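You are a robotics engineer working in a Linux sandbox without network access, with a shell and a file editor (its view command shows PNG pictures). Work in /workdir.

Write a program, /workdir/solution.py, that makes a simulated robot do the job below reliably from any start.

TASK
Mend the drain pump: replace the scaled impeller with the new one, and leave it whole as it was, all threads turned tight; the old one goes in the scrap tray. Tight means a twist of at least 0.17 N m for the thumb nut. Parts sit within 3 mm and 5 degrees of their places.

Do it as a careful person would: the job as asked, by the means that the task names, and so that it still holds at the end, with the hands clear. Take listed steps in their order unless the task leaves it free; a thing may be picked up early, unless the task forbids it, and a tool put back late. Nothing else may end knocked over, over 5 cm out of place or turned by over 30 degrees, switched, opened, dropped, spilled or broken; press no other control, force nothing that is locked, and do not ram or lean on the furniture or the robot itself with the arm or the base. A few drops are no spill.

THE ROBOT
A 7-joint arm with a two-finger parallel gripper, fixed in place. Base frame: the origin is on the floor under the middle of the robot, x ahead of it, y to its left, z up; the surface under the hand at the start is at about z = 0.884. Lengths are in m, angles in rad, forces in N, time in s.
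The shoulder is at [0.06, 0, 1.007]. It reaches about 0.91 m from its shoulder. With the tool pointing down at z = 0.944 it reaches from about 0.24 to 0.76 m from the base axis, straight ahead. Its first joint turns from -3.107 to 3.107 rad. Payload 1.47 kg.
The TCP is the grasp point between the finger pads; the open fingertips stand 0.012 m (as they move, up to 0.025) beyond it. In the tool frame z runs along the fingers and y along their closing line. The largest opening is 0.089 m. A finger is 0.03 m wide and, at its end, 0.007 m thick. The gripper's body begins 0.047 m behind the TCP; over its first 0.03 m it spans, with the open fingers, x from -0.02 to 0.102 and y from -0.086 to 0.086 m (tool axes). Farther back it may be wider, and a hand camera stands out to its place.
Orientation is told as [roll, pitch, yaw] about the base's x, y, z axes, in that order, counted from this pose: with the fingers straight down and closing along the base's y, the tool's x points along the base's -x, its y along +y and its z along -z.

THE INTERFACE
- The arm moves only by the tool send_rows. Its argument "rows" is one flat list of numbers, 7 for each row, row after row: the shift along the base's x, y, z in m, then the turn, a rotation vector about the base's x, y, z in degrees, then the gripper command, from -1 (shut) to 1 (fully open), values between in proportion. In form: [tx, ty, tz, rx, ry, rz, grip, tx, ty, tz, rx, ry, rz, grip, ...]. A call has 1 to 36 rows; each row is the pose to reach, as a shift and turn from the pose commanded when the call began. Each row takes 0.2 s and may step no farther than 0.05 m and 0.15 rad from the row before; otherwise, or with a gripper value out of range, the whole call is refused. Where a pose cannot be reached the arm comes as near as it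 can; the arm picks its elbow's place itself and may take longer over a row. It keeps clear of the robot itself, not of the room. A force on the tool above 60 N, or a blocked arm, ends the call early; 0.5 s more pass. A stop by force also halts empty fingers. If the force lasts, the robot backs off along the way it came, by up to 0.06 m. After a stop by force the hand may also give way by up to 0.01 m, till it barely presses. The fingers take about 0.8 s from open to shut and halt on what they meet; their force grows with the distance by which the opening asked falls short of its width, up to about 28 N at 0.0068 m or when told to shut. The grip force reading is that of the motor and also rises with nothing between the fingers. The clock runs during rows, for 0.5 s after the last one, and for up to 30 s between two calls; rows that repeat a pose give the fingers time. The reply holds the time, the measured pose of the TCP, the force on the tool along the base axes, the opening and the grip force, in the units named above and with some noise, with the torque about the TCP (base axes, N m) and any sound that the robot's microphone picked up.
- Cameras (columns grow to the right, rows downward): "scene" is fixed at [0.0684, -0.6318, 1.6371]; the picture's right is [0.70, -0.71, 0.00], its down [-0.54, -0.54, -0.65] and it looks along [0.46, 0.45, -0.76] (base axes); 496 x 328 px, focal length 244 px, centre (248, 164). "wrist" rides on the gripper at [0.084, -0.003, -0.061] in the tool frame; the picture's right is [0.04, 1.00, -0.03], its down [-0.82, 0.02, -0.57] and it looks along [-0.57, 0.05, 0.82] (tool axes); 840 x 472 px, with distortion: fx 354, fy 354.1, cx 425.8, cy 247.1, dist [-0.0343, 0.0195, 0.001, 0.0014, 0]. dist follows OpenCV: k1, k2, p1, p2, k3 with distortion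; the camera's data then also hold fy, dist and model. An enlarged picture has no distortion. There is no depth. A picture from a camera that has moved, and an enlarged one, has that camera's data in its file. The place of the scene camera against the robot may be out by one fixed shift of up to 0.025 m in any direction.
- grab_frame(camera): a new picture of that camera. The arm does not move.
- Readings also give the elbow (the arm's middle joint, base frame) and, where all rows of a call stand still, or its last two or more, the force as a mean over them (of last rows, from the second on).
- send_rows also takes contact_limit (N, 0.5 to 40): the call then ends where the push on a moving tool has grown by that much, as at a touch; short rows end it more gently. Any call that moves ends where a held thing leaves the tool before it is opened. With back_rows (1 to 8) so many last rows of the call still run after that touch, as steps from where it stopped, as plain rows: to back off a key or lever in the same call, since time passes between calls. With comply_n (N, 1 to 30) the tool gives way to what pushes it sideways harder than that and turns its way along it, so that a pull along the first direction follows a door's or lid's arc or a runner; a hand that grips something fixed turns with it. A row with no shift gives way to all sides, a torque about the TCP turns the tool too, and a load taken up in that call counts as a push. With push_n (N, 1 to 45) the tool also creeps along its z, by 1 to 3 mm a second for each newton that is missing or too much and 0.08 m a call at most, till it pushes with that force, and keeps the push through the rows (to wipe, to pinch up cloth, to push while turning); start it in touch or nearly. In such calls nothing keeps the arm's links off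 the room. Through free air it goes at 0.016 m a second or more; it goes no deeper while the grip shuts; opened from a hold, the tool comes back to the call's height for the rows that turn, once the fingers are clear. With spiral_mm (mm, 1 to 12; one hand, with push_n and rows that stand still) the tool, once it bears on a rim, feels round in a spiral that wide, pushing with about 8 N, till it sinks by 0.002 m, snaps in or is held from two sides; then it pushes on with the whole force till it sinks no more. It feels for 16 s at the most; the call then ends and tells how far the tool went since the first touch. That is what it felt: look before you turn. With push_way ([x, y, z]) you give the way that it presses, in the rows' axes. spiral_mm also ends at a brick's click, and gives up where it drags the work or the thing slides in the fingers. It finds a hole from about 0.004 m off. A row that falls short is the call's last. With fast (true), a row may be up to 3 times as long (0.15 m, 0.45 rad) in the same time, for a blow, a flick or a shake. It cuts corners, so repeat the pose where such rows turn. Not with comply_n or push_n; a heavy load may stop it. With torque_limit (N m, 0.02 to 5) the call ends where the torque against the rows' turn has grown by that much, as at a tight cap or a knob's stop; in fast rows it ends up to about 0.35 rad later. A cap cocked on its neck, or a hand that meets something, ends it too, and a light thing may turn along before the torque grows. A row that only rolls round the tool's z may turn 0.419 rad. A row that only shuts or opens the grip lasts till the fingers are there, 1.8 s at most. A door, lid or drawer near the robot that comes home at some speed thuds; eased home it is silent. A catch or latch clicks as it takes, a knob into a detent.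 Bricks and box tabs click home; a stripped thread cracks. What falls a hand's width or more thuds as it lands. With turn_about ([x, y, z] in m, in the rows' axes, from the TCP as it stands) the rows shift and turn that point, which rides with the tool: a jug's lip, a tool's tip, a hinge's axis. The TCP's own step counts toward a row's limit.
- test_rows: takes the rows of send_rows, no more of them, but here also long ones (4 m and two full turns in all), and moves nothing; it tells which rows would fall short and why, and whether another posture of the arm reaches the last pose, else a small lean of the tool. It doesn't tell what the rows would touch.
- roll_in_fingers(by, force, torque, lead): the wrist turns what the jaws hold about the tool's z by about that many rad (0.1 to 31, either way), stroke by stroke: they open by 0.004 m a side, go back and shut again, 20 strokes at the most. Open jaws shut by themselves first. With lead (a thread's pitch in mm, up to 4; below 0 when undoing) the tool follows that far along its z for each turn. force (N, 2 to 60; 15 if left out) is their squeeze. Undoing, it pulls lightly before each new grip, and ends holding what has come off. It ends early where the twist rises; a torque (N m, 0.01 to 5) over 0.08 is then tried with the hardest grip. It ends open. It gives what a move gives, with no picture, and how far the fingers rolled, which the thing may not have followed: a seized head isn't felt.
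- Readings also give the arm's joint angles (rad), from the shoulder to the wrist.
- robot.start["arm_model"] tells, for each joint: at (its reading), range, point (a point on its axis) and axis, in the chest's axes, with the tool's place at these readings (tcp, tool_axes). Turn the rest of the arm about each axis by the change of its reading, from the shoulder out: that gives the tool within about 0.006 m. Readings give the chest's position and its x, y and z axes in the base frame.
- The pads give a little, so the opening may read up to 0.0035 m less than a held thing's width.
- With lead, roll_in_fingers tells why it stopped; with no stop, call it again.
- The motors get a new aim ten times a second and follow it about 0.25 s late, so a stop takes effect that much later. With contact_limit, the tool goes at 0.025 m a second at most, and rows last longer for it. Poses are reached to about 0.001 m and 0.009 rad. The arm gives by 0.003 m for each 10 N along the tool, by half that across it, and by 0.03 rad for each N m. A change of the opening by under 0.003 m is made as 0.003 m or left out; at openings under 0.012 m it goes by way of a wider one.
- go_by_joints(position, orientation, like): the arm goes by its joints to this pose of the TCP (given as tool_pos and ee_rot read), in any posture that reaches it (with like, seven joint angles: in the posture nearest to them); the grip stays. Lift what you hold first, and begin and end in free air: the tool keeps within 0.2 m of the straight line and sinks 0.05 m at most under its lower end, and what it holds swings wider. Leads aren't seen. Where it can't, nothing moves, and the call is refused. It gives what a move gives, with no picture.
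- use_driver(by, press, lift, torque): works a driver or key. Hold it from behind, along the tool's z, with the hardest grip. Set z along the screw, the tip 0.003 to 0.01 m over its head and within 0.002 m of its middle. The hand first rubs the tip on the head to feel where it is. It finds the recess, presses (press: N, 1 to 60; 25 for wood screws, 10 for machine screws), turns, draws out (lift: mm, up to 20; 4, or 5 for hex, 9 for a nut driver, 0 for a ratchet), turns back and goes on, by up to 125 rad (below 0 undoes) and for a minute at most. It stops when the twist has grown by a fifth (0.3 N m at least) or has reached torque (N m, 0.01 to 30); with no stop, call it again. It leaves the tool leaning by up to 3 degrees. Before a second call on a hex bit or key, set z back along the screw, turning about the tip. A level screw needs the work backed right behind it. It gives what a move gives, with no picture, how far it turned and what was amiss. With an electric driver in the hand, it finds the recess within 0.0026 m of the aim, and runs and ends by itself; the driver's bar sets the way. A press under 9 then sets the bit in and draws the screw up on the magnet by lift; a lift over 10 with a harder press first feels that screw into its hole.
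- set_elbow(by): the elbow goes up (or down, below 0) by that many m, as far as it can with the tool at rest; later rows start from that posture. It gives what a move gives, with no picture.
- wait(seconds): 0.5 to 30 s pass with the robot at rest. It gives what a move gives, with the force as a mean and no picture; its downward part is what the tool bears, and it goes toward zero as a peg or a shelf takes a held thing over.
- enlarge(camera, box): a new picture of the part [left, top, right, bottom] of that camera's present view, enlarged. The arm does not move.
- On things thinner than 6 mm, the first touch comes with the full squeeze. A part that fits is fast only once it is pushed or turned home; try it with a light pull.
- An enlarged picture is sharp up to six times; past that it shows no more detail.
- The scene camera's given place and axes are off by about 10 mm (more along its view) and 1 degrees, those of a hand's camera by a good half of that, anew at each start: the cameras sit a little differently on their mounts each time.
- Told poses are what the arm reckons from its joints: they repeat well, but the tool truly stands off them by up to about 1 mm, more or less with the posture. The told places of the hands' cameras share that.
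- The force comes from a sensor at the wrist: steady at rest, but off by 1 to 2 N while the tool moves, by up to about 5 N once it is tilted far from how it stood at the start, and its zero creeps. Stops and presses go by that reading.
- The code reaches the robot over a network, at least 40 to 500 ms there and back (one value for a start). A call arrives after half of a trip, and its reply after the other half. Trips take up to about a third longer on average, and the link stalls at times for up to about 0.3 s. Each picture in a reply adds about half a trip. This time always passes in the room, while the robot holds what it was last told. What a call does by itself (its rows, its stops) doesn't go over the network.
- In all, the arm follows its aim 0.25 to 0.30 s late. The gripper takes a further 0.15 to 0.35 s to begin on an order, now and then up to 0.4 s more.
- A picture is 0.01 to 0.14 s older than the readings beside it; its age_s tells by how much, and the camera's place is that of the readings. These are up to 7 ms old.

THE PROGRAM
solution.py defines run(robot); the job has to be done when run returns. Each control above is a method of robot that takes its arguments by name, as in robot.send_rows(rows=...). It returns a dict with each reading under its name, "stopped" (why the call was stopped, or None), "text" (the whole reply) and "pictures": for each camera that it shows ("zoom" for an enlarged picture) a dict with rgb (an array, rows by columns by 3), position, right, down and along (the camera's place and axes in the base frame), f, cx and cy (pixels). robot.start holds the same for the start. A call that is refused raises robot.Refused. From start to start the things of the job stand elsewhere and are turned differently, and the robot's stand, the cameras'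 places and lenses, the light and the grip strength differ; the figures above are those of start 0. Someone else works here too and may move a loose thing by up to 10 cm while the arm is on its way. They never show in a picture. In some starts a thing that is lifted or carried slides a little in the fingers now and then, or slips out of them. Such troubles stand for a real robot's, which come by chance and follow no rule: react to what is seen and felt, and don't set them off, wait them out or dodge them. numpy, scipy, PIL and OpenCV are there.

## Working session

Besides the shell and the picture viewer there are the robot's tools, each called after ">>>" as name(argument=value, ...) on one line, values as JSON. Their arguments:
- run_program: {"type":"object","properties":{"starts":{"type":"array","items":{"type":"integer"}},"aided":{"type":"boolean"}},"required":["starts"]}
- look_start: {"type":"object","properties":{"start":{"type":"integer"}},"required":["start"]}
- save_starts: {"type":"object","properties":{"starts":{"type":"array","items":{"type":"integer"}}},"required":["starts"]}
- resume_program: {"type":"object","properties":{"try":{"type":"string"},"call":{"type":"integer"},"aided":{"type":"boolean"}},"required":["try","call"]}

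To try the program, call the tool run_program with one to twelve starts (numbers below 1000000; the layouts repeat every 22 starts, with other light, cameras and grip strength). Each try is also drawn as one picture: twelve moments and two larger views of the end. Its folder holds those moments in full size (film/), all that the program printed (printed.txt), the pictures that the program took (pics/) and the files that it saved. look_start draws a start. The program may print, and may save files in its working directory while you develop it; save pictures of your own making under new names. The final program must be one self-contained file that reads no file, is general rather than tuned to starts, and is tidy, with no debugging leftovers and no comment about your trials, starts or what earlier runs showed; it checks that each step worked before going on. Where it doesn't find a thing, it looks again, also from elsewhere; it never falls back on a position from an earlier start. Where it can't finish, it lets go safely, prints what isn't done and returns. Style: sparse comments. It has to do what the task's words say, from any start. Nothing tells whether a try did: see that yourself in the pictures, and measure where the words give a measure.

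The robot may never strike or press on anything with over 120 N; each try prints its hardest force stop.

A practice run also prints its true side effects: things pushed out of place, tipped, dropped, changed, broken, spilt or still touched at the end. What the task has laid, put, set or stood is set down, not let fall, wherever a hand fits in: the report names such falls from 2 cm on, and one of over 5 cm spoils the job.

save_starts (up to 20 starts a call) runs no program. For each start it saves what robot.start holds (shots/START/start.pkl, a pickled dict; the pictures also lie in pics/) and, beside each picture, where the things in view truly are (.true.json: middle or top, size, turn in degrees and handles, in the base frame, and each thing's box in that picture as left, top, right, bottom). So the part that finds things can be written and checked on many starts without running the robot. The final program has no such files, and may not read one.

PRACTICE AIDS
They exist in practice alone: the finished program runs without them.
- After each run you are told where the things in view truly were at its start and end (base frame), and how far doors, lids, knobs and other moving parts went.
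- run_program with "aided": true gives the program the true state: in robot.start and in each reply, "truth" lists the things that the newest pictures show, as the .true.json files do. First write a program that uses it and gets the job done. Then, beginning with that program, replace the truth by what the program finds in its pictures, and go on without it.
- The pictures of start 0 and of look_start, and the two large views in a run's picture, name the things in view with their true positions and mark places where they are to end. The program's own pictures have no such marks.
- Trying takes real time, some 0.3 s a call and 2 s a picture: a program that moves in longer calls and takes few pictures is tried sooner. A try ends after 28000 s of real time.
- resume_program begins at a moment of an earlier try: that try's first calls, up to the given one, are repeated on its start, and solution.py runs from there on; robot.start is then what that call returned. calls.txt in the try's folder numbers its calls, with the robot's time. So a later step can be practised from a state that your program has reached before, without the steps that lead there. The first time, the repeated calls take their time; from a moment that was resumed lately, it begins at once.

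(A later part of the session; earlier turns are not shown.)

```bash
cd /workdir && sed -n 330,800p solution.py
```

```text
        self.lines = [(np.array(a) * scale, np.array(b) * scale, facing) for a, b, facing in lines]
        self.points = np.concatenate(self.creases(0.004))
        self.radius = np.linalg.norm(self.points[:, :2], axis=1).max()
        self.middle = UP * self.points[:, 2].max() / 2

    def joined(self, other, foot):
        return Shape(1, self.rods + [(a + foot, b + foot, radius) for a, b, radius in other.rods],
                     self.rings + [(middle + foot, *rest) for middle, *rest in other.rings],
                     self.lines + [(a + foot, b + foot, facing) for a, b, facing in other.lines])

    def creases(self, spacing, eye=None):
        def shown(point, facing):
            return eye is None or facing * (eye - point)[2] > 0

        return ([line(a, b, spacing) for a, b, facing in self.lines if shown(a, facing)]
                + [circle(hub, radius, UP, spacing) for hub, radius, facing in self.rings if shown(hub, facing)]
                + [circle(end, radius, unit(b - a), spacing) for a, b, radius in self.rods for end in (a, b)])

    def contains(self, points):
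        inside = np.zeros(points.shape[:-1], bool)
        for a, b, radius in self.rods:
            length = np.linalg.norm(b - a)
            along = (points - a) @ (b - a) / length
            across = np.sum((points - a) ** 2, -1) - along ** 2
            inside |= (along > 0) & (along < length - 0.0002) & (across < (radius - 0.0001) ** 2)
        return inside

    def outline(self, eye, spacing):
        """The short edges that are seen from the eye, as pairs of ends."""
        curves = self.creases(spacing, eye)
        for a, b, radius in self.rods:
            side = radius * unit(np.cross(b - a, eye - a))
            curves += [line(a + side, b + side, spacing), line(a - side, b - side, spacing)]
        edges = np.concatenate([np.stack([curve[:-1], curve[1:]], 1) for curve in curves])
        ray = unit(eye - edges[:, 0])[:, None] * np.geomspace(0.0007, 0.07, 20)[:, None]
        return edges[~self.contains(edges[:, :1] + ray).any(1)]


Fit = namedtuple("Fit", "score foot axes")


def best(fits):
    return max(fits, key=lambda fit: fit.score)


def ranked(fits):
    return sorted(fits, key=lambda fit: -fit.score)


class Sight:
    """The thinned edges of a view, with their directions doubled so that dark and light sides count alike."""

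    def __init__(self, view, middle, covers=()):
        self.view, self.blurred, self.tinted = view, {}, None
        self.pixel = max((middle - view.eye) @ view.axes[:, 2], 0.05) / view.focal[0]
        sigma = max(0.8, 0.00018 / self.pixel)
        shade = cv2.GaussianBlur(np.log(view.rgb.astype(np.float32) + 20), (0, 0), sigma)
        dy, dx = np.gradient(shade, axis=(0, 1))
        way = np.stack([(dx * dx - dy * dy).mean(-1), 2 * (dx * dy).mean(-1)], -1) * 2 * np.pi * sigma ** 2
        power = np.linalg.norm(way, axis=-1).astype(np.float32)
        angle = np.arctan2(way[..., 1], way[..., 0]).astype(np.float32) / 2
        rows, columns = np.indices(power.shape, np.float32)
        ridge = np.all([power >= cv2.remap(power, columns + k * np.cos(angle), rows + k * np.sin(angle),
                                           cv2.INTER_LINEAR) for k in (-1, 1)], 0)
        self.way = (way * (ridge * power / (power ** 2 + 0.09 ** 4))[..., None]).astype(np.float32)
        self.hidden = np.zeros(power.shape, np.uint8)
        for points in covers:
            self.cover(points)

    def cover(self, points):
        cv2.fillConvexPoly(self.hidden, cv2.convexHull(self.view.pixels(points).astype(np.int32)), 1)

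    def sift(self, tint, known):
        """Drops the edges that lie away from this colour, and those of the known (shape, fit) pairs."""
        size = 2 * int(0.0009 / self.pixel) + 1
        self.tinted = (tint(self.view.balanced()) > 0.5).astype(np.uint8)
        kept = cv2.dilate(self.tinted, np.ones((size, size)))
        for shape, fit in known:
            edges = fit.foot + shape.outline(fit.axes.T @ (self.view.eye - fit.foot), 0.002) @ fit.axes.T
            cv2.polylines(kept, self.view.pixels(edges).round().astype(np.int32), False, 0, size)
        self.way *= kept[..., None]
        return self

    def tinted_share(self, points):
        pixels = self.view.pixels(0.7 * points + 0.3 * points.mean(0))
        return self.tinted[tuple(pixels[self.view.shows(pixels)].astype(int).T[::-1])].sum() / len(points)

    def field(self, width):
        if width not in self.blurred:
            sigma = max(0.8, width / self.pixel)
            way = cv2.GaussianBlur(self.way, (0, 0), sigma) * np.float32(sigma * 2.5)
            self.blurred[width] = way / (1 + np.sum(way ** 2, -1, keepdims=True) ** 2 / 3) ** 0.25
        return self.blurred[width]

    def visible(self, shape, foot, axes, spacing):
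        """The shape's edges in sight, and a weight that falls where little of it is left to see."""
        edges = shape.outline(axes.T @ (self.view.eye - foot), spacing)
        pixels = self.view.pixels(foot + edges.mean(1) @ axes.T)
        shown = self.view.shows(pixels)
        shown[shown] = self.hidden[tuple(pixels[shown].astype(int).T[::-1])] == 0
        return (edges[shown], min(1.0, shown.mean() / 0.3)) if shown.any() else (edges, 0.0)

    def match(self, edges, feet, width):
        """What share of the edges is found, for each of these places. Finds in one direction alone count nothing."""
        span = np.diff(self.view.pixels(feet.mean(0) + edges), axis=1)[:, 0]
        length = np.linalg.norm(span, axis=1) + 1e-9
        way = np.stack([span[:, 1] ** 2 - span[:, 0] ** 2, -2 * span[:, 0] * span[:, 1]], -1) / length[:, None] ** 2
        pixels = self.view.pixels(feet[:, None] + edges.mean(1)).astype(np.float32)
        found = cv2.remap(self.field(width), pixels[..., 0], pixels[..., 1], cv2.INTER_LINEAR)

        def spread(lengths):
            total, one_sided = np.maximum(lengths.sum(-1), 0), np.linalg.norm(lengths @ way, axis=-1)
            return np.sqrt(np.maximum(total ** 2 - one_sided ** 2, 0))

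        return spread(np.einsum("fek,ek->fe", found, way) * length) / (spread(length) + 1e-9)

    def search(self, shape, feet, axes, width=0.0007):
        edges, weight = self.visible(shape, feet.mean(0), axes, 3 * width)
        scores = weight * self.match(edges @ axes.T, feet, width)
        return Fit(float(scores.max()), feet[scores.argmax()], axes)


def refine(sight, shape, fit, shifts, turns=()):
    """Moves a shape along the shifts, and round the turns through its middle, till it suits the sight best."""
    shifts, turns = np.reshape(shifts, (-1, 3)), np.reshape(turns, (-1, 3))
    count = len(shifts) + len(turns)

    def moved(x):
        axes = turned(x[len(shifts):] @ turns / shape.radius) @ fit.axes
        foot = fit.foot + x[:len(shifts)] @ shifts + (fit.axes - axes) @ shape.middle
        return Fit(weight * sight.match(edges @ axes.T, foot[None], width)[0], foot, axes)

    for width in (0.0007, 0.0003):
        edges, weight = sight.visible(shape, fit.foot, fit.axes, 0.0012)
        options = dict(initial_simplex=np.eye(count + 1, count, -1) * width, xatol=2e-5, fatol=1e-3)
        fit = moved(minimize(lambda x: -moved(x).score, np.zeros(count), method="Nelder-Mead", options=options).x)
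    return fit


STUDS = [heading(k * 2 * np.pi / 3) for k in range(3)]
LEVEL = np.eye(3)[:2]
OUTLET = (-20, 0, 16.6), (-62.1, 0, 16.6), 8.7


@dataclass(eq=False)
class Part:
    name: str
    shape: Shape
    colour: object  # that tells it from its surroundings
    tint: object  # that it has in any light
    seat: np.ndarray  # of its foot, from the motor's foot
    entry: float  # how far over its seat it first meets the pump
    grip: np.ndarray  # height of the fingertips on it, and its width there
    side_grip: np.ndarray  # height and width where it is taken when it has fallen over
    tilts: tuple  # in which it can come to rest, in degrees
    weight: float = 1.8  # at the most, in newtons
    push: float = 0.0  # that takes it home
    keyed: bool = False  # whether it has to be turned like the motor
    seated: bool = True
    lost: bool = False
    fit: Fit = None  # where it was last seen off the pump
    tried: tuple = ()  # yaws at which the hand has failed to get it
    wound: float = 0.0  # how far a nut has been turned onto its stud

    def middle(self, fit):
        return fit.foot + fit.axes @ self.shape.middle

    def points(self, fit):
        return fit.foot + self.shape.points @ fit.axes.T

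    def turns(self, fit):
        """The axes round which a turn shows."""
        return fit.axes.T[:3 if self.keyed else 2]

    def distinct(self, fits):
        """The best fit of each way of lying, the best first."""
        kept, telling = [], [0, 2] if self.keyed else [2]
        for fit in ranked(fits):
            if all(np.diag(fit.axes.T @ other.axes)[telling].min() < 0.7 for other in kept):
                kept.append(fit)
        return kept

    def stances(self):
        for tilt in self.tilts:
            yaws = range(0, 360, 6 if self.keyed else 20 if tilt % 180 else 360)
            # On its side the housing rolls till the outlet touches the ground.
            spins = (-106, 106) if self.keyed and tilt % 180 else (0,)
            for yaw, spin in itertools.product(yaws, spins):
                yield Rotation.from_euler("ZYZ", [yaw, tilt, spin], degrees=True).as_matrix()

    def propped(self, upright):
        """The ways in which it may lean on something after a fall."""
        most, step, spins = (0.51, 0.125, np.arange(-2, 3) * 0.12) if self.keyed else (2.5, 0.22, [0])
        return [turned(lean) @ turned(UP * spin) @ upright
                for lean in grid(0, most, step) if np.linalg.norm(lean) < most for spin in spins]


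def post(radius, low, high, place=np.zeros(3)):
    return place + UP * low, place + UP * high, radius


def model(mm):
    """The motor, points on its base, and the parts. Sizes are in millimetres; x points away from the outlet."""
    studs = [1000 * STUD_CIRCLE * way for way in STUDS]
    ears, holes = [], []
    for way, (z, facing) in itertools.product(STUDS, ((3.6, 1), (0, -1))):
        corners = [way * out + np.cross(UP, way) * side + UP * z
                   for out, side in ((27, 8.4), (45.2, 8.4), (45.2, -8.4), (27, -8.4))]
        ears += [(a, b, facing) for a, b in zip(corners, corners[1:])]
        holes.append((1000 * STUD_CIRCLE * way + UP * z, 3.1, facing))
    motor = Shape(mm, [post(46.3, 39, 45.2), post(2.3, 45.2, 75.5)] + [post(2.4, 45.2, 92.5, stud) for stud in studs],
                  [(UP * 45.3, 21.9, 1)])
    base = mm * np.concatenate([grid(np.array(middle), half, min(half, 6)) for middle, half in (
        ((0, 12, 4), 54), ((0, -12, 4), 54), ((0, -42, 34), 24), ((-41, 11.5, 68), 2.5), ((-41, -11.5, 68), 2.5))])
    plate = Shape(mm, [post(28.5, 0.1, 3.6), post(17.7, 3.6, 17.4)],
                  [(UP * 17.4, 14.2, 1), (UP * 0, 14.2, -1), *holes], ears)
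    housing = Shape(mm, [post(26.1, 0.1, 34.2), post(13.2, 34.2, 58.6), OUTLET],
                    [(UP * 58.6, 9.3, 1), (UP * 0, 22, -1)])
    nut = Shape(mm, [post(12.1, 16.8, 26.5), post(7.55, 0, 16.8)], [(UP * 26.5, 2.7, 1), (UP * 0, 2.7, -1)])
    cap = Shape(mm, [post(6.5, 0.1, 12.7)], [(UP * 14.3, 5.3, 1), (UP * 0, 2.7, -1)])
    impeller = Shape(mm, [post(18.6, 0.2, 2.5), post(6.35, 2.5, 18.6)], [(UP * 18.3, 3.2, 1), (UP * 0, 3.2, -1)])

    def sized(**lengths):
        return {name: mm * np.array(length) for name, length in lengths.items()}

    on_shaft = dict(sized(seat=UP * 49.4, entry=27, grip=(13.4, 12.6), side_grip=(3, 37)), tilts=(0, 90, 150, 180))
    return motor, base, [
        *(Part("thumb nut", nut, golden, brass, tilts=(0, 76, 180),
               **sized(seat=stud + UP * 83.3, entry=10.2, grip=(20.5, 23.5), side_grip=(20.5, 23.5)))
          for stud in studs),
        Part("clamp plate", plate, dark_grey, drab, tilts=(0, 180), weight=2.8, push=8, keyed=True,
             **sized(seat=UP * 79.3, entry=25, grip=(7, 35.2), side_grip=(7, 35.2))),
        Part("pump housing", housing, dark_grey, drab, tilts=(0, 90), weight=3.2, push=8, keyed=True,
             **sized(seat=UP * 45.1, entry=20, grip=(44, 26.2), side_grip=(57, 26.2))),
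        Part("shaft cap", cap, red, red, tilts=(0, 90, 180), push=8,
             **sized(seat=UP * 68.7, entry=7.5, grip=(2.5, 12.6), side_grip=(8, 12.6))),
        Part("scaled impeller", impeller, speckled, drab, **on_shaft),
        Part("new impeller", impeller, green, green, push=4, seated=False, lost=True, **on_shaft)]


WIDEST = 0.089
FINGER = 0.0244  # from the TCP to the tips of nearly shut fingers
PAD = 0.015  # half the width of a finger
ROLL_LIMIT = 2.6
UPRIGHT = np.zeros(2)
GIVE = 0.0005  # of the arm along the tool, for each newton
# The hand as boxes: along the tool's x, outward from a pad's face, and back from the tips.
HAND = np.array([[[-PAD, -0.005, 0], [PAD, 0.007, 0.04]],
                 [[-PAD, -0.005, 0.012], [PAD, 0.022, 0.08]],
                 [[-0.02, -1, 0.045], [0.02, 0.042, 0.12]],
                 [[-0.02, -1, 0.071], [0.102, 0.042, 0.14]],
                 [[-0.042, -1, 0.1], [0.045, 0.042, 0.3]]])


def clearance(points, tips, axes, width):
    """How far the hand stays from the nearest of these points."""
    x, y, z = ((points - tips) @ axes).T
    local = np.stack([x, np.abs(y) - width / 2, -z], -1)
    return min(np.maximum(low - local, local - high).max(1).min() for low, high in HAND)


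def pitched(yaw, angle):
    """The lean that takes the hand away from its camera's side."""
    return angle * heading(yaw + np.pi / 2)[:2]


def reach(z, lean=0.0):
    """How far from the shoulder's axis the tips get at this height, when they lean outward."""
    hand, offset, span = 0.2712, 0.076, 0.639
    rise = z + hand * np.cos(lean) - offset * np.sin(lean) - SHOULDER[2]
    return np.sqrt(span ** 2 - rise ** 2) + hand * np.sin(lean) + offset * np.cos(lean)


def outward(point):
    return heading(bearing(point - SHOULDER))


def in_reach(point, lean=UPRIGHT):
    out = outward(point)
    return point - out * max(0.0, apart(point, SHOULDER) - reach(point[2], lean[0] * out[1] - lean[1] * out[0]))


def lean_to_reach(point):
    needed = next((a for a in np.arange(0, 0.7, 0.02) if reach(point[2], a) >= apart(point, SHOULDER)), 0.7)
    return needed * np.cross(outward(point), UP)[:2]


class Arm:
    """Moves the fingertips. A pose is their place, the yaw counted on through whole turns, and the lean."""

    def __init__(self, robot):
        self.robot, self.reading = robot, robot.start
        self.pose, self.width = self._felt(0.0), WIDEST
        self.free_readings, self.zero, self.heard = 1, np.zeros(2), ""
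        self.correction, self.white = np.zeros(6), None
        self.lens = robot.start["pictures"]["wrist"]
        view = View(self.lens)
        self.camera_place = self.axes.T @ (view.eye - self.tip)
        self.camera_axes = self.axes.T @ view.axes

    @property
    def axes(self):
        return Rotation.from_euler("xyz", self.reading["ee_rot"]).as_matrix() @ TOOL_DOWN

    @property
    def tip(self):
        return np.array(self.reading["tool_pos"], float) + FINGER * self.axes[:, 2]

    @property
    def aim(self):
        return self.pose[:3].copy()

    @property
    def yaw(self):
        return self.pose[3]

    @property
    def force(self):
        return np.array(self.reading.get("mean force", self.reading["wrist_force"]), float)

    @property
    def push(self):
        return self.force[2] - self.zero[0]

    @property
    def twist(self):
        return self.reading["ft_torque"][2] - self.zero[1]

    @property
    def opening(self):
        return self.reading["opening"]

    @property
    def roll(self):
        return self.reading["joint angles"][6]

    @property
    def swivel(self):
        """How far the shoulder has wound itself away from the posture with the elbow on top."""
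        joints = self.reading["joint angles"]
        return max(abs(joints[0] - bearing(self.tip - SHOULDER)), abs(joints[2]) / 1.5)

    @property
    def fingers(self):
        """The corners of both fingers, which draw back as they open."""
        corners = np.array([(x, self.opening / 2 + y * (0.007 + 0.3 * back), -back - 1.57 * self.opening ** 2)
                            for x in (-PAD, PAD) for y in (0, 1) for back in (0, 0.06)])
        return [self.tip + corners * [1, side, 1] @ self.axes.T for side in (-1, 1)]

    def tare(self):
        self.zero = np.array([self.force[2], self.reading["ft_torque"][2]])

    def yaw_for(self, roll, place):
        """The yaw at which the last joint stands at about this angle."""
        level = self.yaw + self.roll
        level += wrap(np.pi + bearing(self.aim - SHOULDER) - level)
        return level + wrap(bearing(place - SHOULDER) - bearing(self.aim - SHOULDER)) - roll

    def yaw_like(self, yaw, period, roll, place):
        """Of the yaws that equal this one but for whole periods, the one nearest to that angle of the last joint."""
        near = self.yaw_for(roll, place)
        return near + wrap(yaw - near, period)

    def go(self, *legs, **options):
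        """Runs straight legs; tells whether they were run to their end."""
        steps = []
        here, width = self.pose, self.width
        for leg in legs:
            lean = leg.get("lean", UPRIGHT if np.linalg.norm(here[4:]) < 0.015 else here[4:])
            there = np.array([*leg.get("to", here[:3]), leg.get("yaw", here[3]), *lean])
            width = leg.get("width", width)
            change = there - here
            tilt = np.linalg.norm(change[4:])
            count = max(1, int(np.ceil(max(
                (np.linalg.norm(change[:3]) + FINGER * tilt) / leg.get("step", 0.04),
                np.hypot(change[3], 2 * tilt) / leg.get("turn", 0.38 if options.get("fast") else 0.13)))))
            steps += [(here + change * k / count, width) for k in range(1, count + 1)]
            steps += [(there, width)] * leg.get("hold", 0)
            here = there
        return all(self._send(steps[first:first + 36], options) for first in range(0, len(steps), 36))

    def grip(self, width, hold=0):
        self._send([(self.pose, width)] * (1 + hold), {})
        return self.opening

    def lower(self, place, limit=2.0, step=0.002):
        """Sinks gently toward the place; tells whether it came to bear on something."""
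        for stops in range(8):
            if self.go(dict(to=place, step=step, hold=1), contact_limit=limit + 0.5 * stops):
                return self.push > limit
            place = at_height(self.aim, place[2])
            self.go(dict(to=self.aim - UP * 0.001, hold=2))
            if self.push > 0.8:
                return True
        raise Trouble("the hand does not get down to its place")

    def press(self, force):
        """Sinks or rises a little, till the hand bears down with about this force."""
        for _ in range(7):
            missing = force - self.push
            if abs(missing) < 1.8:
                break
            self.go(dict(to=self.aim - UP * np.clip(missing * GIVE, -0.005, 0.004), step=0.002, hold=2))

    def _felt(self, near_yaw):
        lean = lean_of(-self.axes[:, 2])
        yaw = bearing(-turned([*lean, 0.0]).T @ self.axes[:, 0])
        return np.array([*self.tip, near_yaw + wrap(yaw - near_yaw), *lean])

    def _send(self, steps, options):
        before = tool_axes(self.yaw, self.pose[4:])
        rows = []
        for pose, width in steps:
            axes = tool_axes(pose[3], pose[4:])
            rows += [*(pose[:3] - self.aim - FINGER * (axes - before)[:, 2]),
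                     *Rotation.from_matrix(axes @ before.T).as_rotvec(degrees=True),
                     np.clip(2 * width / WIDEST - 1, -1, 1)]
        unrolled = self.yaw + self.roll - bearing(self.aim)
        self.reading = self.robot.send_rows(rows=[round(float(x), 7) for x in rows], **options)
        self.heard += self.reading["text"].partition("heard:")[2]
        whole = not self.reading["stopped"] and "out of reach" not in self.reading["text"]
        pose, self.width = steps[-1]
        felt = self._felt(unrolled - self.roll + bearing(self.tip))
        moved = np.linalg.norm(pose[:3] - self.aim) > 0.002 or abs(pose[3] - self.yaw) > 0.3
        # After a stop the commanded pose is unknown: it is learnt again from readings in free air.
        if not whole:
            self.pose, self.free_readings = felt, 0
        elif moved and np.linalg.norm(self.force) < 1.5:
            self.free_readings += 1
            self.pose = pose + (felt - pose) / min(self.free_readings + 0.3, 4)
        else:
            self.pose = pose
        return whole

    def go_upright(self, place, yaw):
        """Goes by the joints into the posture with the elbow on top; tells whether there was a way."""
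        posture = [bearing(place), 0.0, 0.0, 1.4, 0.0, 1.7, float(wrap(np.pi + bearing(place) - yaw))]
        try:
            self.reading = self.robot.go_by_joints(position=[float(x) for x in place + FINGER * UP],
                                                   orientation=[0.0, 0.0, float(wrap(yaw))], like=posture)
        except self.robot.Refused:
            return False
        self.pose, self.free_readings = self._felt(yaw), 0
        return True

    def look(self):
        return View(self.robot.grab_frame(camera="wrist")["pictures"]["wrist"], self.correction, self.white)

    def look_at(self, point, radius):
        """An enlarged view of the ball of this radius round the point."""
        right, down, along = (self.axes @ self.camera_axes).T
        view = View(dict(self.lens, position=self.tip + self.axes @ self.camera_place,
                         right=right, down=down, along=along), self.correction)
        size = np.array(view.rgb.shape[1::-1])
        half = np.clip(view.focal[0] * radius / ((point - view.eye) @ view.axes[:, 2]), 40, size[1] / 2)
        middle = np.clip(view.pixels(point), half, size - half)
        box = [int(x) for x in (*(middle - half), *(middle + half))]
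        return View(self.robot.enlarge(camera="wrist", box=box)["pictures"]["zoom"], self.correction, self.white)


# Angle of the last joint, and how far the tips stand back from the nuts and over them. The last five are spares.
VIEWPOINTS = ((2.6, 0.06, 0.1), (1.3, 0.03, 0.03), (0, -0.02, 0.06), (-1.3, 0.03, 0.05), (-2.6, -0.005, 0.03),
              (-2.2, 0.02, 0.06), (-0.8, 0.02, 0.08), (0.2, 0.02, 0.07), (1, 0.02, 0.08), (2.2, 0.01, 0.05))


def overlook(azimuth, out=0.41):
    return at_height(SHOULDER + out * heading(azimuth), BENCH + 0.28)


def measure_nuts(arm, bores):
    """Learns how the hand's camera sits, from views round the nuts and a touch on one. Gives their tops."""
```

```bash
cd /workdir && sed -n 800,1130p solution.py
```

```text
    """Learns how the hand's camera sits, from views round the nuts and a touch on one. Gives their tops."""
    sightings = []
    for roll, back, up in VIEWPOINTS:
        middle = bores.mean(0)
        yaw = arm.yaw_for(roll, middle)
        arm.go(dict(to=in_reach(middle - heading(yaw) * back + UP * up), yaw=yaw, hold=1), fast=True)
        view = arm.look_at(middle, 0.066 if len(sightings) > 1 else 0.08)
        found = find_nuts(view, middle, 0.11)
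        if found is not None:
            sightings.append((view.picture, view.pixels(matched(found, bores))))
            arm.correction, bores, scatter = adjust(sightings, arm.correction, bores)
        if len(sightings) in (0, 5):
            break
    if len(sightings) < 4 or scatter > 2.5:
        return None
    nearest = int(np.argmin([apart(bore, SHOULDER) for bore in bores]))
    bore = bores[nearest]
    arm.go(dict(to=in_reach(bore + UP * 0.022), yaw=arm.yaw_for(-1.3, bore), width=0.008, hold=2), fast=True)
    arm.tare()
    if not arm.lower(bore - UP * 0.03, 3):
        return None
    arm.correction, bores, _ = adjust(sightings, arm.correction, bores, (nearest, arm.tip[2]))
    arm.go(dict(to=arm.aim + UP * 0.02), dict(to=in_reach(bores.mean(0) + UP * 0.03), width=0.06, hold=2))
    return bores + UP * BORE_SINK


def find_pump(arm):
    azimuths = pump_bearings([View(picture) for picture in arm.robot.start["pictures"].values()]) or [0.0]
    for azimuth, (aside, out) in itertools.product(azimuths, ((0, 0.41), (-0.1, 0.49), (-0.3, 0.41), (0.2, 0.47))):
        arm.correction, arm.white = np.zeros(6), None
        if not arm.go_upright(overlook(azimuth + aside, out), azimuth + aside + 0.4):
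            continue
        view = arm.look()
        arm.white = white_of(view.rgb)
        bores = find_nuts(view, at_height(SHOULDER + 0.6 * heading(azimuth), BENCH + NUT_TOP), 0.22, 0.0008, 0)
        tops = None if bores is None else measure_nuts(arm, bores)
        if tops is not None:
            return tops
        arm.go(dict(to=in_reach(at_height(arm.aim, overlook(azimuth)[2])), width=WIDEST))
    raise Trouble("the pump is not to be seen")


class Bench:
    """Knows where the pump, its parts and the tray are, and takes the hand from one to another."""

    def __init__(self, arm):
        self.arm, self.held, self.hold, self.headroom = arm, None, None, 0.014
        self.tray = self.plan = self.room = self.first_view = None
        tops = find_pump(arm)
        middle = tops.mean(0)
        size = np.mean([apart(top, middle) for top in tops]) / STUD_CIRCLE
        self.mm, self.board = size / 1000, tops[:, 2].min() - NUT_TOP * size
        self.motor, self.base, self.parts = model(self.mm)
        *self.nuts, self.plate, self.housing, self.cap, self.old, self.new = self.parts
        sight, foot = self.sight(middle - UP * 0.03, 0.07), at_height(middle, self.board)
        self.pump = self.home = best(
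            refine(sight, self.assembly(), Fit(0, foot, turned(UP * bearing(top - middle))), LEVEL, UP)
            for top in tops)

    def height(self, mm):
        return self.board + mm * self.mm

    def assembly(self):
        shape = self.motor
        for part in self.parts:
            if part.seated:
                shape = shape.joined(part.shape, part.seat)
        return shape

    def seat(self, part):
        return self.pump.foot + self.pump.axes @ part.seat

    def pose(self, part):
        if part is self.held:
            return Fit(self.hold.score, self.arm.tip + self.arm.axes @ self.hold.foot, self.arm.axes @ self.hold.axes)
        return self.pump._replace(foot=self.seat(part)) if part.seated else part.fit

    def note_held(self, part, fit):
        axes = self.arm.axes
        self.held, part.seated, part.wound = part, False, 0.0
        self.hold = Fit(fit.score, axes.T @ (fit.foot - self.arm.tip), axes.T @ fit.axes)

    def note_lost(self, part):
        part.fit, part.seated, part.lost = self.pose(part), False, True
        self.held = None

    def note_clinging(self):
        """Counts the plate as a piece of the housing, which is then held by the end of its inlet."""
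        housing, plate = self.housing, self.plate
        housing.shape = housing.shape.joined(plate.shape, plate.seat - housing.seat)
        housing.grip[0] = 52.6 * self.mm
        self.parts.remove(plate)

    def obstacles(self, but):
        points = [self.pump.foot + np.concatenate([self.motor.points, self.base]) @ self.pump.axes.T]
        points += [part.points(self.pose(part)) for part in self.parts if part is not but and not part.lost]
        if self.tray is not None:
            rim = self.tray + UP * TRAY_HEIGHT / 2
            points += [line(a, b, 0.008) for a, b in zip(rim, np.roll(rim, 1, 0))]
        return np.concatenate(points)

    def out_from_under(self, points):
        """The shift that takes these points out from under the motor's rim."""
        covered = self.motor.radius + 0.002 - min(apart(point, self.pump.foot) for point in points)
        low = points[:, 2].max() < self.height(40)
        return low * max(covered, 0) * heading(bearing(points.mean(0) - self.pump.foot))

    def safe_height(self):
        hang = self.arm.tip[2] - self.held.points(self.pose(self.held))[:, 2].min() if self.held else 0.0
        return self.obstacles(self.held)[:, 2].max() + self.headroom + max(hang, 0.0)

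    def travel(self, place, yaw, lean=UPRIGHT, width=None):
        """Goes up and across, and feels its way down. An arm that has wound itself up is set right on the way."""
        arm, safe = self.arm, self.safe_height()
        z, pace = max(safe, place[2]), dict(step=0.022, turn=0.25) if self.held else {}
        up = [dict(pace, to=in_reach(at_height(arm.aim, z), arm.pose[4:]))] if arm.aim[2] < z - 0.003 else []
        across = [dict(pace, to=in_reach(at_height(place, z), lean), yaw=yaw, lean=lean, width=width or arm.width),
                  dict(to=in_reach(at_height(place, max(place[2], safe - 0.01)), lean), hold=2)]
        if not self.get_to(*up, *across, fast=True) or abs(arm.reading["joint angles"][0]) > 2.6:
            self.unwind()
            self.get_to(*across, fast=True)
        if place[2] < safe - 0.01:
            self.get_to(dict(to=in_reach(place, lean), step=0.005, hold=2), contact_limit=8)
        if np.linalg.norm(arm.tip - in_reach(place, lean)) > 0.008:
            raise Trouble("the hand does not get to its place")
        arm.tare()

    def get_to(self, *legs, **options):
        arrived = self.arm.go(*legs, **options) or np.linalg.norm(self.arm.tip - legs[-1]["to"]) < 0.005
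        stop = self.arm.reading["stopped"]
        if stop and "left the tool" not in stop and "fast" in options:
            self.headroom = 0.05
        if stop:
            raise Trouble(f"the hand was stopped on its way ({stop})")
        return arrived

    def unwind(self):
        """Draws the hand back to where the shoulder is free to swing round."""
        arm, place = self.arm, overlook(bearing(self.arm.aim - SHOULDER))
        arm.go(dict(to=in_reach(at_height(arm.aim, place[2]), arm.pose[4:]), step=0.022), dict(to=place, step=0.022))
        arm.go_upright(place, arm.yaw_for(0, place))

    def sight(self, point, radius):
        return Sight(self.arm.look_at(point, radius), point, self.arm.fingers)

    def withdraw(self):
        place = overlook(bearing(self.home.foot - SHOULDER), max(0.33, apart(self.home.foot, SHOULDER) - 0.24))
        yaw = self.arm.yaw_for(2.75, place)
        self.travel(place, yaw, width=None if self.held else WIDEST)
        if self.arm.swivel > 0.4:
            self.arm.go_upright(place, yaw)

    def survey(self):
        """Notes the tray and the free room, from over the front of the board."""
        self.withdraw()
        view = self.arm.look()
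        self.first_view = self.first_view or view
        self.plan = Plan(view, self.pump.foot, 0.36, 0.002)
        self.room = free_room(self.plan)
        self.place_tray(view)

    def views(self):
        """Wide views from the front, the sides and behind."""
        self.withdraw()
        yield self.arm.look()
        for roll, back in ((-1.5, 0.07), (1.5, 0.07), (0.0, 0.0), (-2.6, 0.15), (2.0, 0.2), (0.0, -0.1)):
            yaw = self.arm.yaw_for(roll, self.pump.foot)
            self.travel(at_height(self.pump.foot, self.height(190)) - back * heading(yaw), yaw)
            yield self.arm.look()

    def place_tray(self, view):
        corners = find_tray(view, self.pump.foot)
        if corners is not None:
            self.tray = corners
        return corners is not None

    def place_pump(self, sight, wide=False):
        """Notes where a sight shows the pump; tells whether it does."""
        shape, fit = self.assembly(), self.pump
        for half, swing, step in [(0.12, np.pi, 0.003)] * wide + [(0.008, 0.24, 0.001)]:
            fit = best([sight.search(shape, grid(fit.foot, half, step), turned(UP * turn) @ fit.axes, 0.7 * step)
                        for turn in np.arange(-swing, swing + 0.001, 40 * step)])
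        fit = best(refine(sight, shape, start, LEVEL, UP) for start in (fit, self.pump))
        if fit.score > 0.24:
            self.pump = fit
        return fit.score > 0.24

    def check_pump(self):
        """Measures the pump from where the hand is. If it has to be sought, the step is begun anew."""
        middle = at_height(self.pump.foot, self.height(80))
        if not self.place_pump(self.sight(middle, 0.062)):
            found = any(self.place_pump(self.sight(middle, 0.17), wide=True) for _ in self.views())
            raise Trouble("the pump has shifted" if found else "the pump is not to be seen")

    def has_risen(self, part, rise):
        sight = self.sight(part.middle(self.pose(part)), 0.062)
        stayed, risen = (sight.search(part.shape, grid(self.seat(part) + UP * up, 0.002, 0.0005), self.pump.axes)
                         for up in (0, rise))
        return risen.score > stayed.score

    def tilted_by(self, nut):
        """Whether the nut has tipped the plate over the housing's rim."""
        shape, seat = self.plate.shape, self.seat(self.plate)
        sight, way = self.sight(seat, 0.062), heading(bearing(self.seat(nut) - seat))

        def score(tilt):
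            tipped, rim = turned(tilt * np.cross(UP, way)), 26 * self.mm * way
            start = sight.search(shape, grid(seat + rim - tipped @ rim, 0.002, 0.0005), tipped @ self.pump.axes)
            return refine(sight, shape, start, LEVEL, UP).score

        return max((0, 0.02, 0.045, 0.07), key=score) > 0.03

    def confirm(self, part, shifts=LEVEL):
        """Measures a loose part where it should be; tells whether it is there."""
        fit = part.fit
        sight = self.sight(part.middle(fit), min(part.shape.radius + 0.017, 0.068))
        swings = part.keyed or 0.3 < tilt_of(fit.axes[:, 2]) < 2.9
        start = best(sight.search(part.shape, grid(fit.foot, 0.01, 0.001), turned(UP * turn) @ fit.axes)
                     for turn in ((-0.1, -0.05, 0, 0.05, 0.1) if swings else (0,)))
        found = refine(sight, part.shape, start, shifts, [UP] * swings)
        part.lost = found.score < min(0.28 if part.keyed else 0.42, 0.7 * fit.score)
        if not part.lost:
            part.fit = self.by_outlet(part, sight, found)
        return part.fit is found

    def by_outlet(self, part, sight, fit):
        """Turns a fit of the housing round its axis if the outlet plainly shows elsewhere."""
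        if part is not self.housing:
            return fit
        sight.cover(part.points(fit)[np.linalg.norm(part.shape.points[:, :2], axis=1) < 0.031])
        outlet, feet = Shape(self.mm, [OUTLET]), grid(fit.foot, 0.001, 0.0005)
        fits = [sight.search(outlet, feet, fit.axes @ turned(UP * turn)) for turn in np.arange(0, 2 * np.pi, 0.015)]
        here = best(other for other in fits if other.axes[:, 0] @ fit.axes[:, 0] > 0.98)
        return fit._replace(axes=best(fits).axes) if best(fits).score > max(0.45, 2 * here.score) else fit

    def seek(self, part):
        """Looks for a part all round the pump, in whatever way it lies."""
        for rank, view in enumerate(self.views()):
            glimpses = []
            for point in self.leads(part, view, self.first_view if part.fit and not rank else None):
                glimpses.append(self.glimpse(part, point))
                if glimpses[-1][1][0].score > (0.45 if part.keyed else 0.6):
                    break
            for sight, fits in sorted(glimpses, key=lambda glimpse: -glimpse[1][0].score)[:2]:
                if fits[0].score > 0.24:
                    fit = self.cross_check(part, sight, fits)
                    if fit.score > (0.27 if part.keyed else 0.3):
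                        part.fit, part.lost, part.seated = fit, False, self.on_seat(part, fit)
                        return
        raise Trouble(f"the {part.name} is not to be seen")

    def may_rest(self, part, fit):
        lowest = part.points(fit)[:, 2].min() - self.board
        return -0.015 < lowest < (0.11 if apart(fit.foot, self.pump.foot) < 0.09 else 0.03)

    def on_seat(self, part, fit):
        """Whether a part that has fallen sits on its pin again."""
        seat = self.seat(part)
        return (apart(fit.foot, seat) < 0.003 and tilt_of(fit.axes[:, 2]) < 0.1
                and fit.foot[2] - seat[2] < (0.011 if part in self.nuts else 0.004)
                and (part is not self.housing or fit.axes[:, 0] @ self.pump.axes[:, 0] > 0.98))

    def sight_for(self, part, point, radius):
        """A sight that leaves out what cannot belong to a lost part."""
        known = [(other.shape, other.fit) for other in self.parts if not (other.seated or other.lost)]
        return self.sight(point, radius).sift(part.tint, [(self.assembly(), self.pump), *known])

    def leads(self, part, view, earlier):
        """Spots of the part's colour and size, above all new ones, and the places under where it was lost."""
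        near = part.middle(part.fit) if part.fit else self.pump.foot
        below = at_height(near, self.board + part.shape.middle[2] - 0.004)
        plan = Plan(view, below, 0.36, 0.0015)
        colour, radius = part.colour(plan.rgb) * plan.seen, min(part.shape.radius, 0.03)
        if earlier:
            new = change(plan, Plan(earlier, below, 0.36, 0.0015)) * plan.seen
            colour = 0.3 * colour + 0.35 * new * (colour + part.tint(plan.rgb))
        score = plan.ring_mean(colour, 0, radius) - plan.ring_mean(colour, 1.9 * radius, 2.6 * radius)
        score *= (1 - plan.distance(near) / 0.6) * (plan.distance(SHOULDER) < 0.84)
        for other in self.parts:
            if other.colour is part.colour and not other.lost:
                score *= plan.distance(view.slide(other.middle(self.pose(other)), below[2])) > radius
        leads = [point for _, point in plan.peaks(score, 1.2 * radius, 0.04, 5)] + [below]
        if part.fit and apart(near, self.pump.foot) < 0.09:
            leads.append(view.slide(self.seat(part) + part.shape.middle + UP * 0.01, below[2]))
        return leads

    def glimpse(self, part, point):
        """An enlarged sight toward the point, and the ways of lying that suit it best."""
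        sight = self.sight_for(part, point, part.shape.radius + 0.035)
        poses = [(point, axes) for axes in part.stances()]
        for up in (0.04, 0.065, 0.09):
            place = sight.view.slide(point, point[2] + up)
            if apart(place, self.pump.foot) < 0.07:
                poses += [(place, axes) for axes in (*part.stances(), *part.propped(self.pump.axes))]
        half, step = (0.033, 0.0018) if part.keyed else (0.015, 0.001)
        shifts = grid(0, half, step)
        fits = [sight.search(part.shape, place - axes @ part.shape.middle + shifts, axes, 0.7 * step)
                for place, axes in poses]
        fits = {id(fit): fit for fit in ranked(fits)[:3] + part.distinct(fits)[:5]}.values()
        return sight, ranked(refine(sight, part.shape, fit, np.eye(3), part.turns(fit)) for fit in fits)

    def cross_check(self, part, first, fits):
        """Settles the height and the stance by a second sight from another side."""
        arm, middle = self.arm, part.middle(fits[0])
        ray, away = unit(middle - first.view.eye), unit(at_height(middle - self.pump.foot, 0))
        yaw = max((arm.yaw_for(roll, middle) for roll in np.arange(-2.4, 2.5, 0.4)),
                  key=lambda yaw: -max(unit(0.6 * heading(yaw) - UP) @ ray, 0.8) - 0.08 * heading(yaw) @ away)
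        self.travel(at_height(middle, max(self.height(124), middle[2] + 0.06)) - 0.035 * heading(yaw), yaw)
        second = self.sight_for(part, middle, part.shape.radius + 0.03)
        aside = unit(np.cross(ray, middle - second.view.eye))
        across = np.outer(np.arange(-3, 4) / 1000, aside)
        shifts = np.concatenate([across + ray * farther for farther in np.arange(-0.035, 0.035, 0.001)])

        def settled(fit):
            fit = second.search(part.shape, fit.foot + shifts, fit.axes)
            fit = refine(second, part.shape, fit, [ray, aside], part.turns(fit))
            if tilt_of(fit.axes[:, 2]) < 0.08:
                upright = fit._replace(axes=turned(UP * bearing(fit.axes[:, 0])))
                fit = refine(second, part.shape, upright, [ray, aside])
            check = first.search(part.shape, fit.foot + across, fit.axes)
            check = refine(first, part.shape, check, [aside, np.cross(ray, aside)])
            tinted = ramp(max(sight.tinted_share(part.points(fit)) for sight in (first, second)), 0.2, 0.5)
            return fit._replace(score=self.may_rest(part, fit) * tinted * (fit.score + check.score) / 2)

        def evidence(fit):
            unturned = fit.axes[:, 0] @ part.fit.axes[:, 0] if part.keyed else 0.0
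            return (fit.score + 0.04 * unturned - 0.2) * len(second.visible(part.shape, fit.foot, fit.axes, 0.002)[0])

        return max(map(settled, fits), key=evidence)

    def free_spots(self, part, kept=()):
```

```bash
cd /workdir && sed -n 1130,1396p solution.py
```

```text
    def free_spots(self, part, kept=()):
        """Places with room for a part, within easy reach and clear of the pump, the best first."""
        plan, radius = self.plan, part.shape.radius
        room = self.room if self.tray is None else np.minimum(self.room, plan.distance(self.tray.mean(0)) - 0.08)
        for other in self.parts:
            if other not in (part, self.held) and not other.seated and not other.lost:
                room = np.minimum(room, plan.distance(other.fit.foot) - other.shape.radius)
        away, out = plan.distance(self.pump.foot), plan.distance(SHOULDER)
        allowed = (room > radius / 2 + 0.012) & (away > 0.15) & (away < 0.3) & (out > 0.29) & (out < 0.62)
        for spot, size in kept:
            room = np.minimum(room, plan.distance(spot) - size)
        score = (1 + np.minimum(room - radius, 0.04) - 0.05 * away
                 - 0.3 * np.maximum(out - min(0.58, apart(self.pump.foot, SHOULDER)), 0))
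        spots = plan.peaks(score * allowed, 0.03, 0.5, 6)
        return [point for merit, point in spots if merit > spots[0][0] - 0.015]

    def parking(self, part):
        """Free spots for a part that leave room for the large parts still to come off."""
        kept = []
        for large in (self.housing, self.plate):
            if large.seated and self.old.seated:
                kept += [(spot, large.shape.radius) for spot in self.free_spots(large, kept)[:1]]
        return self.free_spots(part, kept)


MARGIN = 0.01  # by which the fingers open wider than a part
STEEPEST = 1.15  # lean of the hand near the table, away from its camera
Grasp = namedtuple("Grasp", "offset yaw lean width gap cost")


def righting_lean(axis, yaw):
    """The lean that best stands up a part with this axis in the tool's frame, or None where no lean helps."""
    pitch = np.arctan2(axis[0], -axis[2]) % (2 * np.pi)
    if abs(axis[1]) < 0.3 and 0.4 < pitch < 3.6:
        return pitched(yaw, min(pitch, STEEPEST))
    lean = -lean_of(tool_axes(yaw) @ axis)
    return UPRIGHT if np.linalg.norm(lean) < 0.06 else lean if np.linalg.norm(lean) < 0.75 else None


class Handling:
    """Picks loose parts up and sets them down."""

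    def __init__(self, bench):
        self.bench, self.arm = bench, bench.arm
        self.gripped = 0.0

    def holding(self):
        return abs(self.arm.opening - self.gripped) < 0.0045

    def require_hold(self):
        if not self.holding():
            raise Trouble(f"the {self.bench.held.name} has left the fingers")

    def pinch(self, part, width, hold=2):
        self.gripped = width
        self.arm.grip(0, hold)
        if not self.holding():
            self.bench.note_lost(part)
            raise Trouble(f"the fingers have missed the {part.name}")

    def close_on(self, part, tips, width, short=0.0025):
        """Sinks round a part from just over it and grips it."""
        arm = self.arm
        if arm.lower(tips, 3, 0.004):
            if arm.tip[2] > tips[2] + short:
                self.bench.note_lost(part)
                raise Trouble(f"the fingers do not get round the {part.name}")
            arm.go(dict(to=arm.aim + UP * (0.0004 + GIVE * arm.push)))
        self.pinch(part, width)

    def draw_off(self, part, rise, hardest):
        """Lifts a gripped part a little; tells whether it came without the pump, and sinks again if not."""
        arm = self.arm
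        start, goal = arm.aim, arm.tip[2] + rise
        for _ in range(4):
            arm.go(dict(to=arm.aim + UP * (goal - arm.tip[2]), step=0.001, hold=3))
            if not self.holding():
                raise Trouble(f"the fingers have slid off the {part.name}")
            if -arm.push > hardest or arm.tip[2] > goal - 0.4 * rise:
                break
        if -arm.push < part.weight:
            return True
        arm.go(dict(to=start, step=0.002, hold=2))
        arm.press(0)
        return False

    def room_for(self, obstacles, tips, yaw, lean, gap):
        ground = grid(at_height(tips, self.bench.board), 0.2, 0.02)
        ground = ground[np.linalg.norm(ground - tips, axis=1) > 0.06]
        return clearance(np.concatenate([obstacles, ground]), tips, tool_axes(yaw, lean), gap)

    def holds(self, part):
        """The ways to take a loose part: the tips' place from its foot, yaw, lean, its width, and play on the pads."""
        arm, fit = self.arm, part.fit
        axis, tilt = fit.axes[:, 2], tilt_of(fit.axes[:, 2])
        yaws = [arm.yaw_for(roll, fit.foot) for roll in np.arange(-2.5, 2.6, 0.25)]
        if tilt < 0.7:
            offset = axis * part.grip[0]
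            if part.keyed:
                yaws = [bearing(fit.axes[:, 0]) + side * 2 * np.pi / 3 for side in (-1, 1)]
            leans = [lean_of(axis), lean_to_reach(fit.foot + offset + UP * 0.025),
                     pitched(bearing(fit.foot - self.bench.pump.foot), 0.35)]
            for yaw, lean in itertools.product(yaws + [bearing(axis), bearing(-axis)] * (tilt > 0.06), leans):
                axes = tool_axes(yaw, lean)
                if abs(axes[:, 1] @ axis) < 0.06:
                    yield offset + UP * 0.7 * PAD * abs(axes[:, 0] @ axis), yaw, lean, part.grip[1], (-0.01, 0.01)
            return
        if tilt < 2.9:
            yaws = [bearing(axis), bearing(-axis)]
        floor = part.points(fit)[:, 2].min() - fit.foot[2]
        for yaw, pitch in itertools.product(yaws, (0.0, -0.18, -0.36, 0.3)):
            across, _, along = tool_axes(yaw, pitched(yaw, pitch)).T
            offset = axis * part.side_grip[0] + 0.007 * across + 0.0045 * along
            if offset[2] - PAD * abs(across[2]) > floor + 0.001:
                yield offset, yaw, pitched(yaw, pitch), part.side_grip[1], (-0.018, 0.005)
        if abs(tilt - np.pi / 2) < 0.4:
            for yaw, pitch in itertools.product(bearing(axis) + np.array([-0.5, 0.5]) * np.pi, (0.0, 0.2)):
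                yield (fit.axes @ part.shape.middle - 0.003 * UP, yaw, pitched(yaw, pitch), 2 * part.shape.middle[2],
                       (-0.012, 0.012))

    def grasps(self, part):
        """Each hold as it is and, for tight corners, with the edge of the pads or a narrow gap."""
        level = self.arm.yaw_for(0, part.fit.foot)
        for offset, yaw, lean, width, play in self.holds(part):
            axis = tool_axes(yaw, lean).T @ part.fit.axes[:, 2]
            righting, roll = righting_lean(axis, 0.0), wrap(yaw - level)
            left = 3.0 if righting is None else tilt_of(tool_axes(0.0, righting) @ axis) + 0.3 * np.hypot(*righting)
            tips = part.fit.foot + offset
            cost = (0.2 * left - 0.02 * abs(roll) + 5 * (abs(roll) > 2.8)
                    + 200 * apart(in_reach(tips + UP * 0.02, lean), tips)
                    + 0.5 * sum(abs(wrap(yaw - tried)) < 0.3 for tried in part.tried))
            for shift, gap in itertools.product((0, *play), (MARGIN, 0.005)):
                yield Grasp(offset - shift * heading(yaw), level + roll, lean, width, width + gap,
                            cost + 0.45 * (shift != 0) + 0.3 * (gap < MARGIN))

    def choose_grasp(self, part):
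        """The best grasp, and the room that it leaves round the hand."""
        obstacles = self.bench.obstacles(part)
        obstacles = obstacles[np.linalg.norm(obstacles - part.fit.foot, axis=1) < 0.22]
        choices = [(grasp, self.room_for(obstacles, part.fit.foot + grasp.offset, grasp.yaw, grasp.lean, grasp.gap))
                   for grasp in self.grasps(part)]
        return max(choices, key=lambda choice: 100 * min(choice[1], 0.006) + 3 * min(choice[1], 0.04) - choice[0].cost)

    def pick(self, part):
        """Lifts a loose part, however it lies."""
        bench, arm = self.bench, self.arm
        grasp, _ = self.choose_grasp(part)
        over = part.points(part.fit)[:, 2].max()
        if apart(part.fit.foot, bench.pump.foot) < 0.08:
            over = max(over, bench.height(107))
        part.tried += (grasp.yaw,)
        bench.travel(at_height(part.fit.foot + grasp.offset, over + 0.022), grasp.yaw, grasp.lean, grasp.gap)
        if not bench.confirm(part):
            raise Trouble(f"the {part.name} is not where it was")
        tips, part.lost = part.fit.foot + grasp.offset, True
        arm.go(dict(to=at_height(tips, over + 0.005), hold=1))
        self.close_on(part, tips, grasp.width, 0.0045)
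        tips = arm.tip
        if not self.draw_off(part, 0.004, part.weight):
            raise Trouble(f"the {part.name} is caught on something")
        part.lost, part.tried = False, ()
        bench.note_held(part, part.fit._replace(foot=part.fit.foot + arm.tip - tips))
        aside = bench.out_from_under(part.points(part.fit))
        arm.go(dict(to=arm.aim + aside, step=0.004),
               dict(to=in_reach(tips + aside + UP * 0.03, grasp.lean), step=0.008, hold=2))
        self.inspect()

    def inspect(self, radius=None):
        """Measures how the held part sits in the fingers. Gives the sight, with the part covered."""
        self.require_hold()
        bench, part = self.bench, self.bench.held
        fit, closing = bench.pose(part), self.arm.axes[:, 1]
        sight = bench.sight(fit.foot if radius else part.middle(fit), radius or min(part.shape.radius + 0.02, 0.066))
        across = unit(np.cross(closing, part.middle(fit) - sight.view.eye))
        shifts = np.array([a * across + b * closing for a in range(-10, 11) for b in range(-2, 3)]) / 1000
        starts = []
        for pitch in np.arange(-0.48, 0.5, 0.08):
            spin = turned(pitch * closing)
            starts.append(sight.search(part.shape, self.arm.tip + spin @ (fit.foot - self.arm.tip) + shifts,
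                                       spin @ fit.axes))
        turns = [closing] + [fit.axes[:, 2]] * part.keyed
        found = best(refine(sight, part.shape, start, np.eye(3), turns) for start in (best(starts), fit))
        # One sight tells little of the distance, so a small shift is taken to be a slide along the fingers.
        ray, sideways = unit(part.middle(found) - sight.view.eye), self.arm.axes[:, 0]
        doubt = np.clip((part.middle(found) - part.middle(fit)) @ sideways / (ray @ sideways), -0.002, 0.002)
        found = found._replace(foot=found.foot - 0.8 * doubt * ray)
        bench.note_held(part, found if found.score > 0.25 else fit._replace(score=0.25))
        sight.cover(part.points(bench.pose(part)))
        return sight

    def landing(self, place, yaw, lean):
        """Where the tips are when the held part, or else a finger, touches down with the part over the place."""
        part, hold, axes = self.bench.held, self.bench.hold, tool_axes(yaw, lean)
        lowest = min((part.points(hold) @ axes.T)[:, 2].min(), -PAD * abs(axes[2, 0]))
        return place - at_height(axes @ part.middle(hold), lowest)

    def release(self):
        arm = self.arm
        arm.press(0)
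        self.bench.note_lost(self.bench.held)
        arm.grip(self.gripped + MARGIN)
        arm.go(dict(to=in_reach(arm.aim + UP * 0.035, arm.pose[4:]), step=0.012, hold=1))

    def set_down(self, place, yaw, lean):
        bench, arm, part = self.bench, self.arm, self.bench.held
        tips = self.landing(place, yaw, lean)
        room, bench.room = bench.room, np.minimum(bench.room, bench.plan.distance(place))
        bench.travel(tips + UP * 0.014, yaw, lean)
        self.require_hold()
        touched = arm.lower(tips - UP * 0.018)
        self.require_hold()
        if not touched or arm.tip[2] > tips[2] + 0.01:
            raise Trouble(f"the {part.name} finds no footing")
        bench.room = room
        self.release()
        tilt = tilt_of(part.fit.axes[:, 2])
        if tilt < 0.5:
            floor = part.fit.foot[2] if tilt < 0.05 else part.points(part.fit)[:, 2].min()
            part.fit = Fit(0.6, at_height(part.fit.foot, floor), turned(UP * bearing(part.fit.axes[:, 0])))
        if np.linalg.norm(lean) > 0.5:
            bench.travel(at_height(place, bench.safe_height()), yaw)
        if not bench.confirm(part, LEVEL if tilt < 0.05 else np.eye(3)):
            bench.room = np.minimum(room, bench.plan.distance(place) + part.shape.radius + 0.01)

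    def park(self):
        """Stands the held part on a free spot, or turns it over as far as the hand can."""
        bench, arm, part = self.bench, self.arm, self.bench.held
        axis, obstacles = bench.hold.axes[:, 2], bench.obstacles(part)
        lean = righting_lean(axis, 0.0)
        if lean is None:
            # Laid with its top to one side, it can be taken the right way round next time.
            rolls = [wrap(bearing(TOOL_DOWN @ axis) + np.pi / 2, np.pi)]
        elif np.linalg.norm(lean) > 0.3 or part.keyed:
            rolls = [1.05, -1.05]
        else:
            rolls = [2.5, -2.5, 1.5, -1.5]
        choices = []
        for (rank, spot), roll in itertools.product(enumerate(bench.parking(part)), rolls):
            yaw = arm.yaw_for(roll, spot)
            way = UPRIGHT if lean is None else righting_lean(axis, yaw)
            # If the part topples, the hand has to lean the other way to take it again.
            now, later = (min(self.room_for(obstacles, self.landing(spot, yaw, way), yaw, share * way,
                                            self.gripped + MARGIN), 0.025) for share in (1, -0.2))
            choices.append((0.85 * now + 0.15 * later - 0.001 * rank - 0.0002 * abs(roll - arm.roll), spot, yaw, way))
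        if not choices:
            raise Trouble(f"there is no room for the {part.name}")
        self.set_down(*max(choices, key=lambda choice: choice[0])[1:])

    def square(self):
        """Whether the held part stands straight in the fingers, near its proper place."""
        part, hold = self.bench.held, self.bench.hold
        return (hold.score > 0.25 and tilt_of(-hold.axes[:, 2]) < 0.065
                and np.linalg.norm(hold.foot - UP * part.grip[0]) < 0.004
                and (not part.keyed or abs(abs(bearing(hold.axes[:, 0])) - np.pi / 3) < 0.3))

    def let_go(self):
        """Frees the hand after a mishap, and raises it."""
        bench, arm = self.bench, self.arm
        if bench.held and self.holding():
            self.park()
        elif bench.held:
            bench.note_lost(bench.held)
        elif arm.width < arm.opening - 0.004:
            arm.grip(arm.opening + 0.008)
        arm.go(dict(to=in_reach(at_height(arm.aim, max(arm.aim[2], bench.safe_height())), arm.pose[4:]), step=0.015))
```

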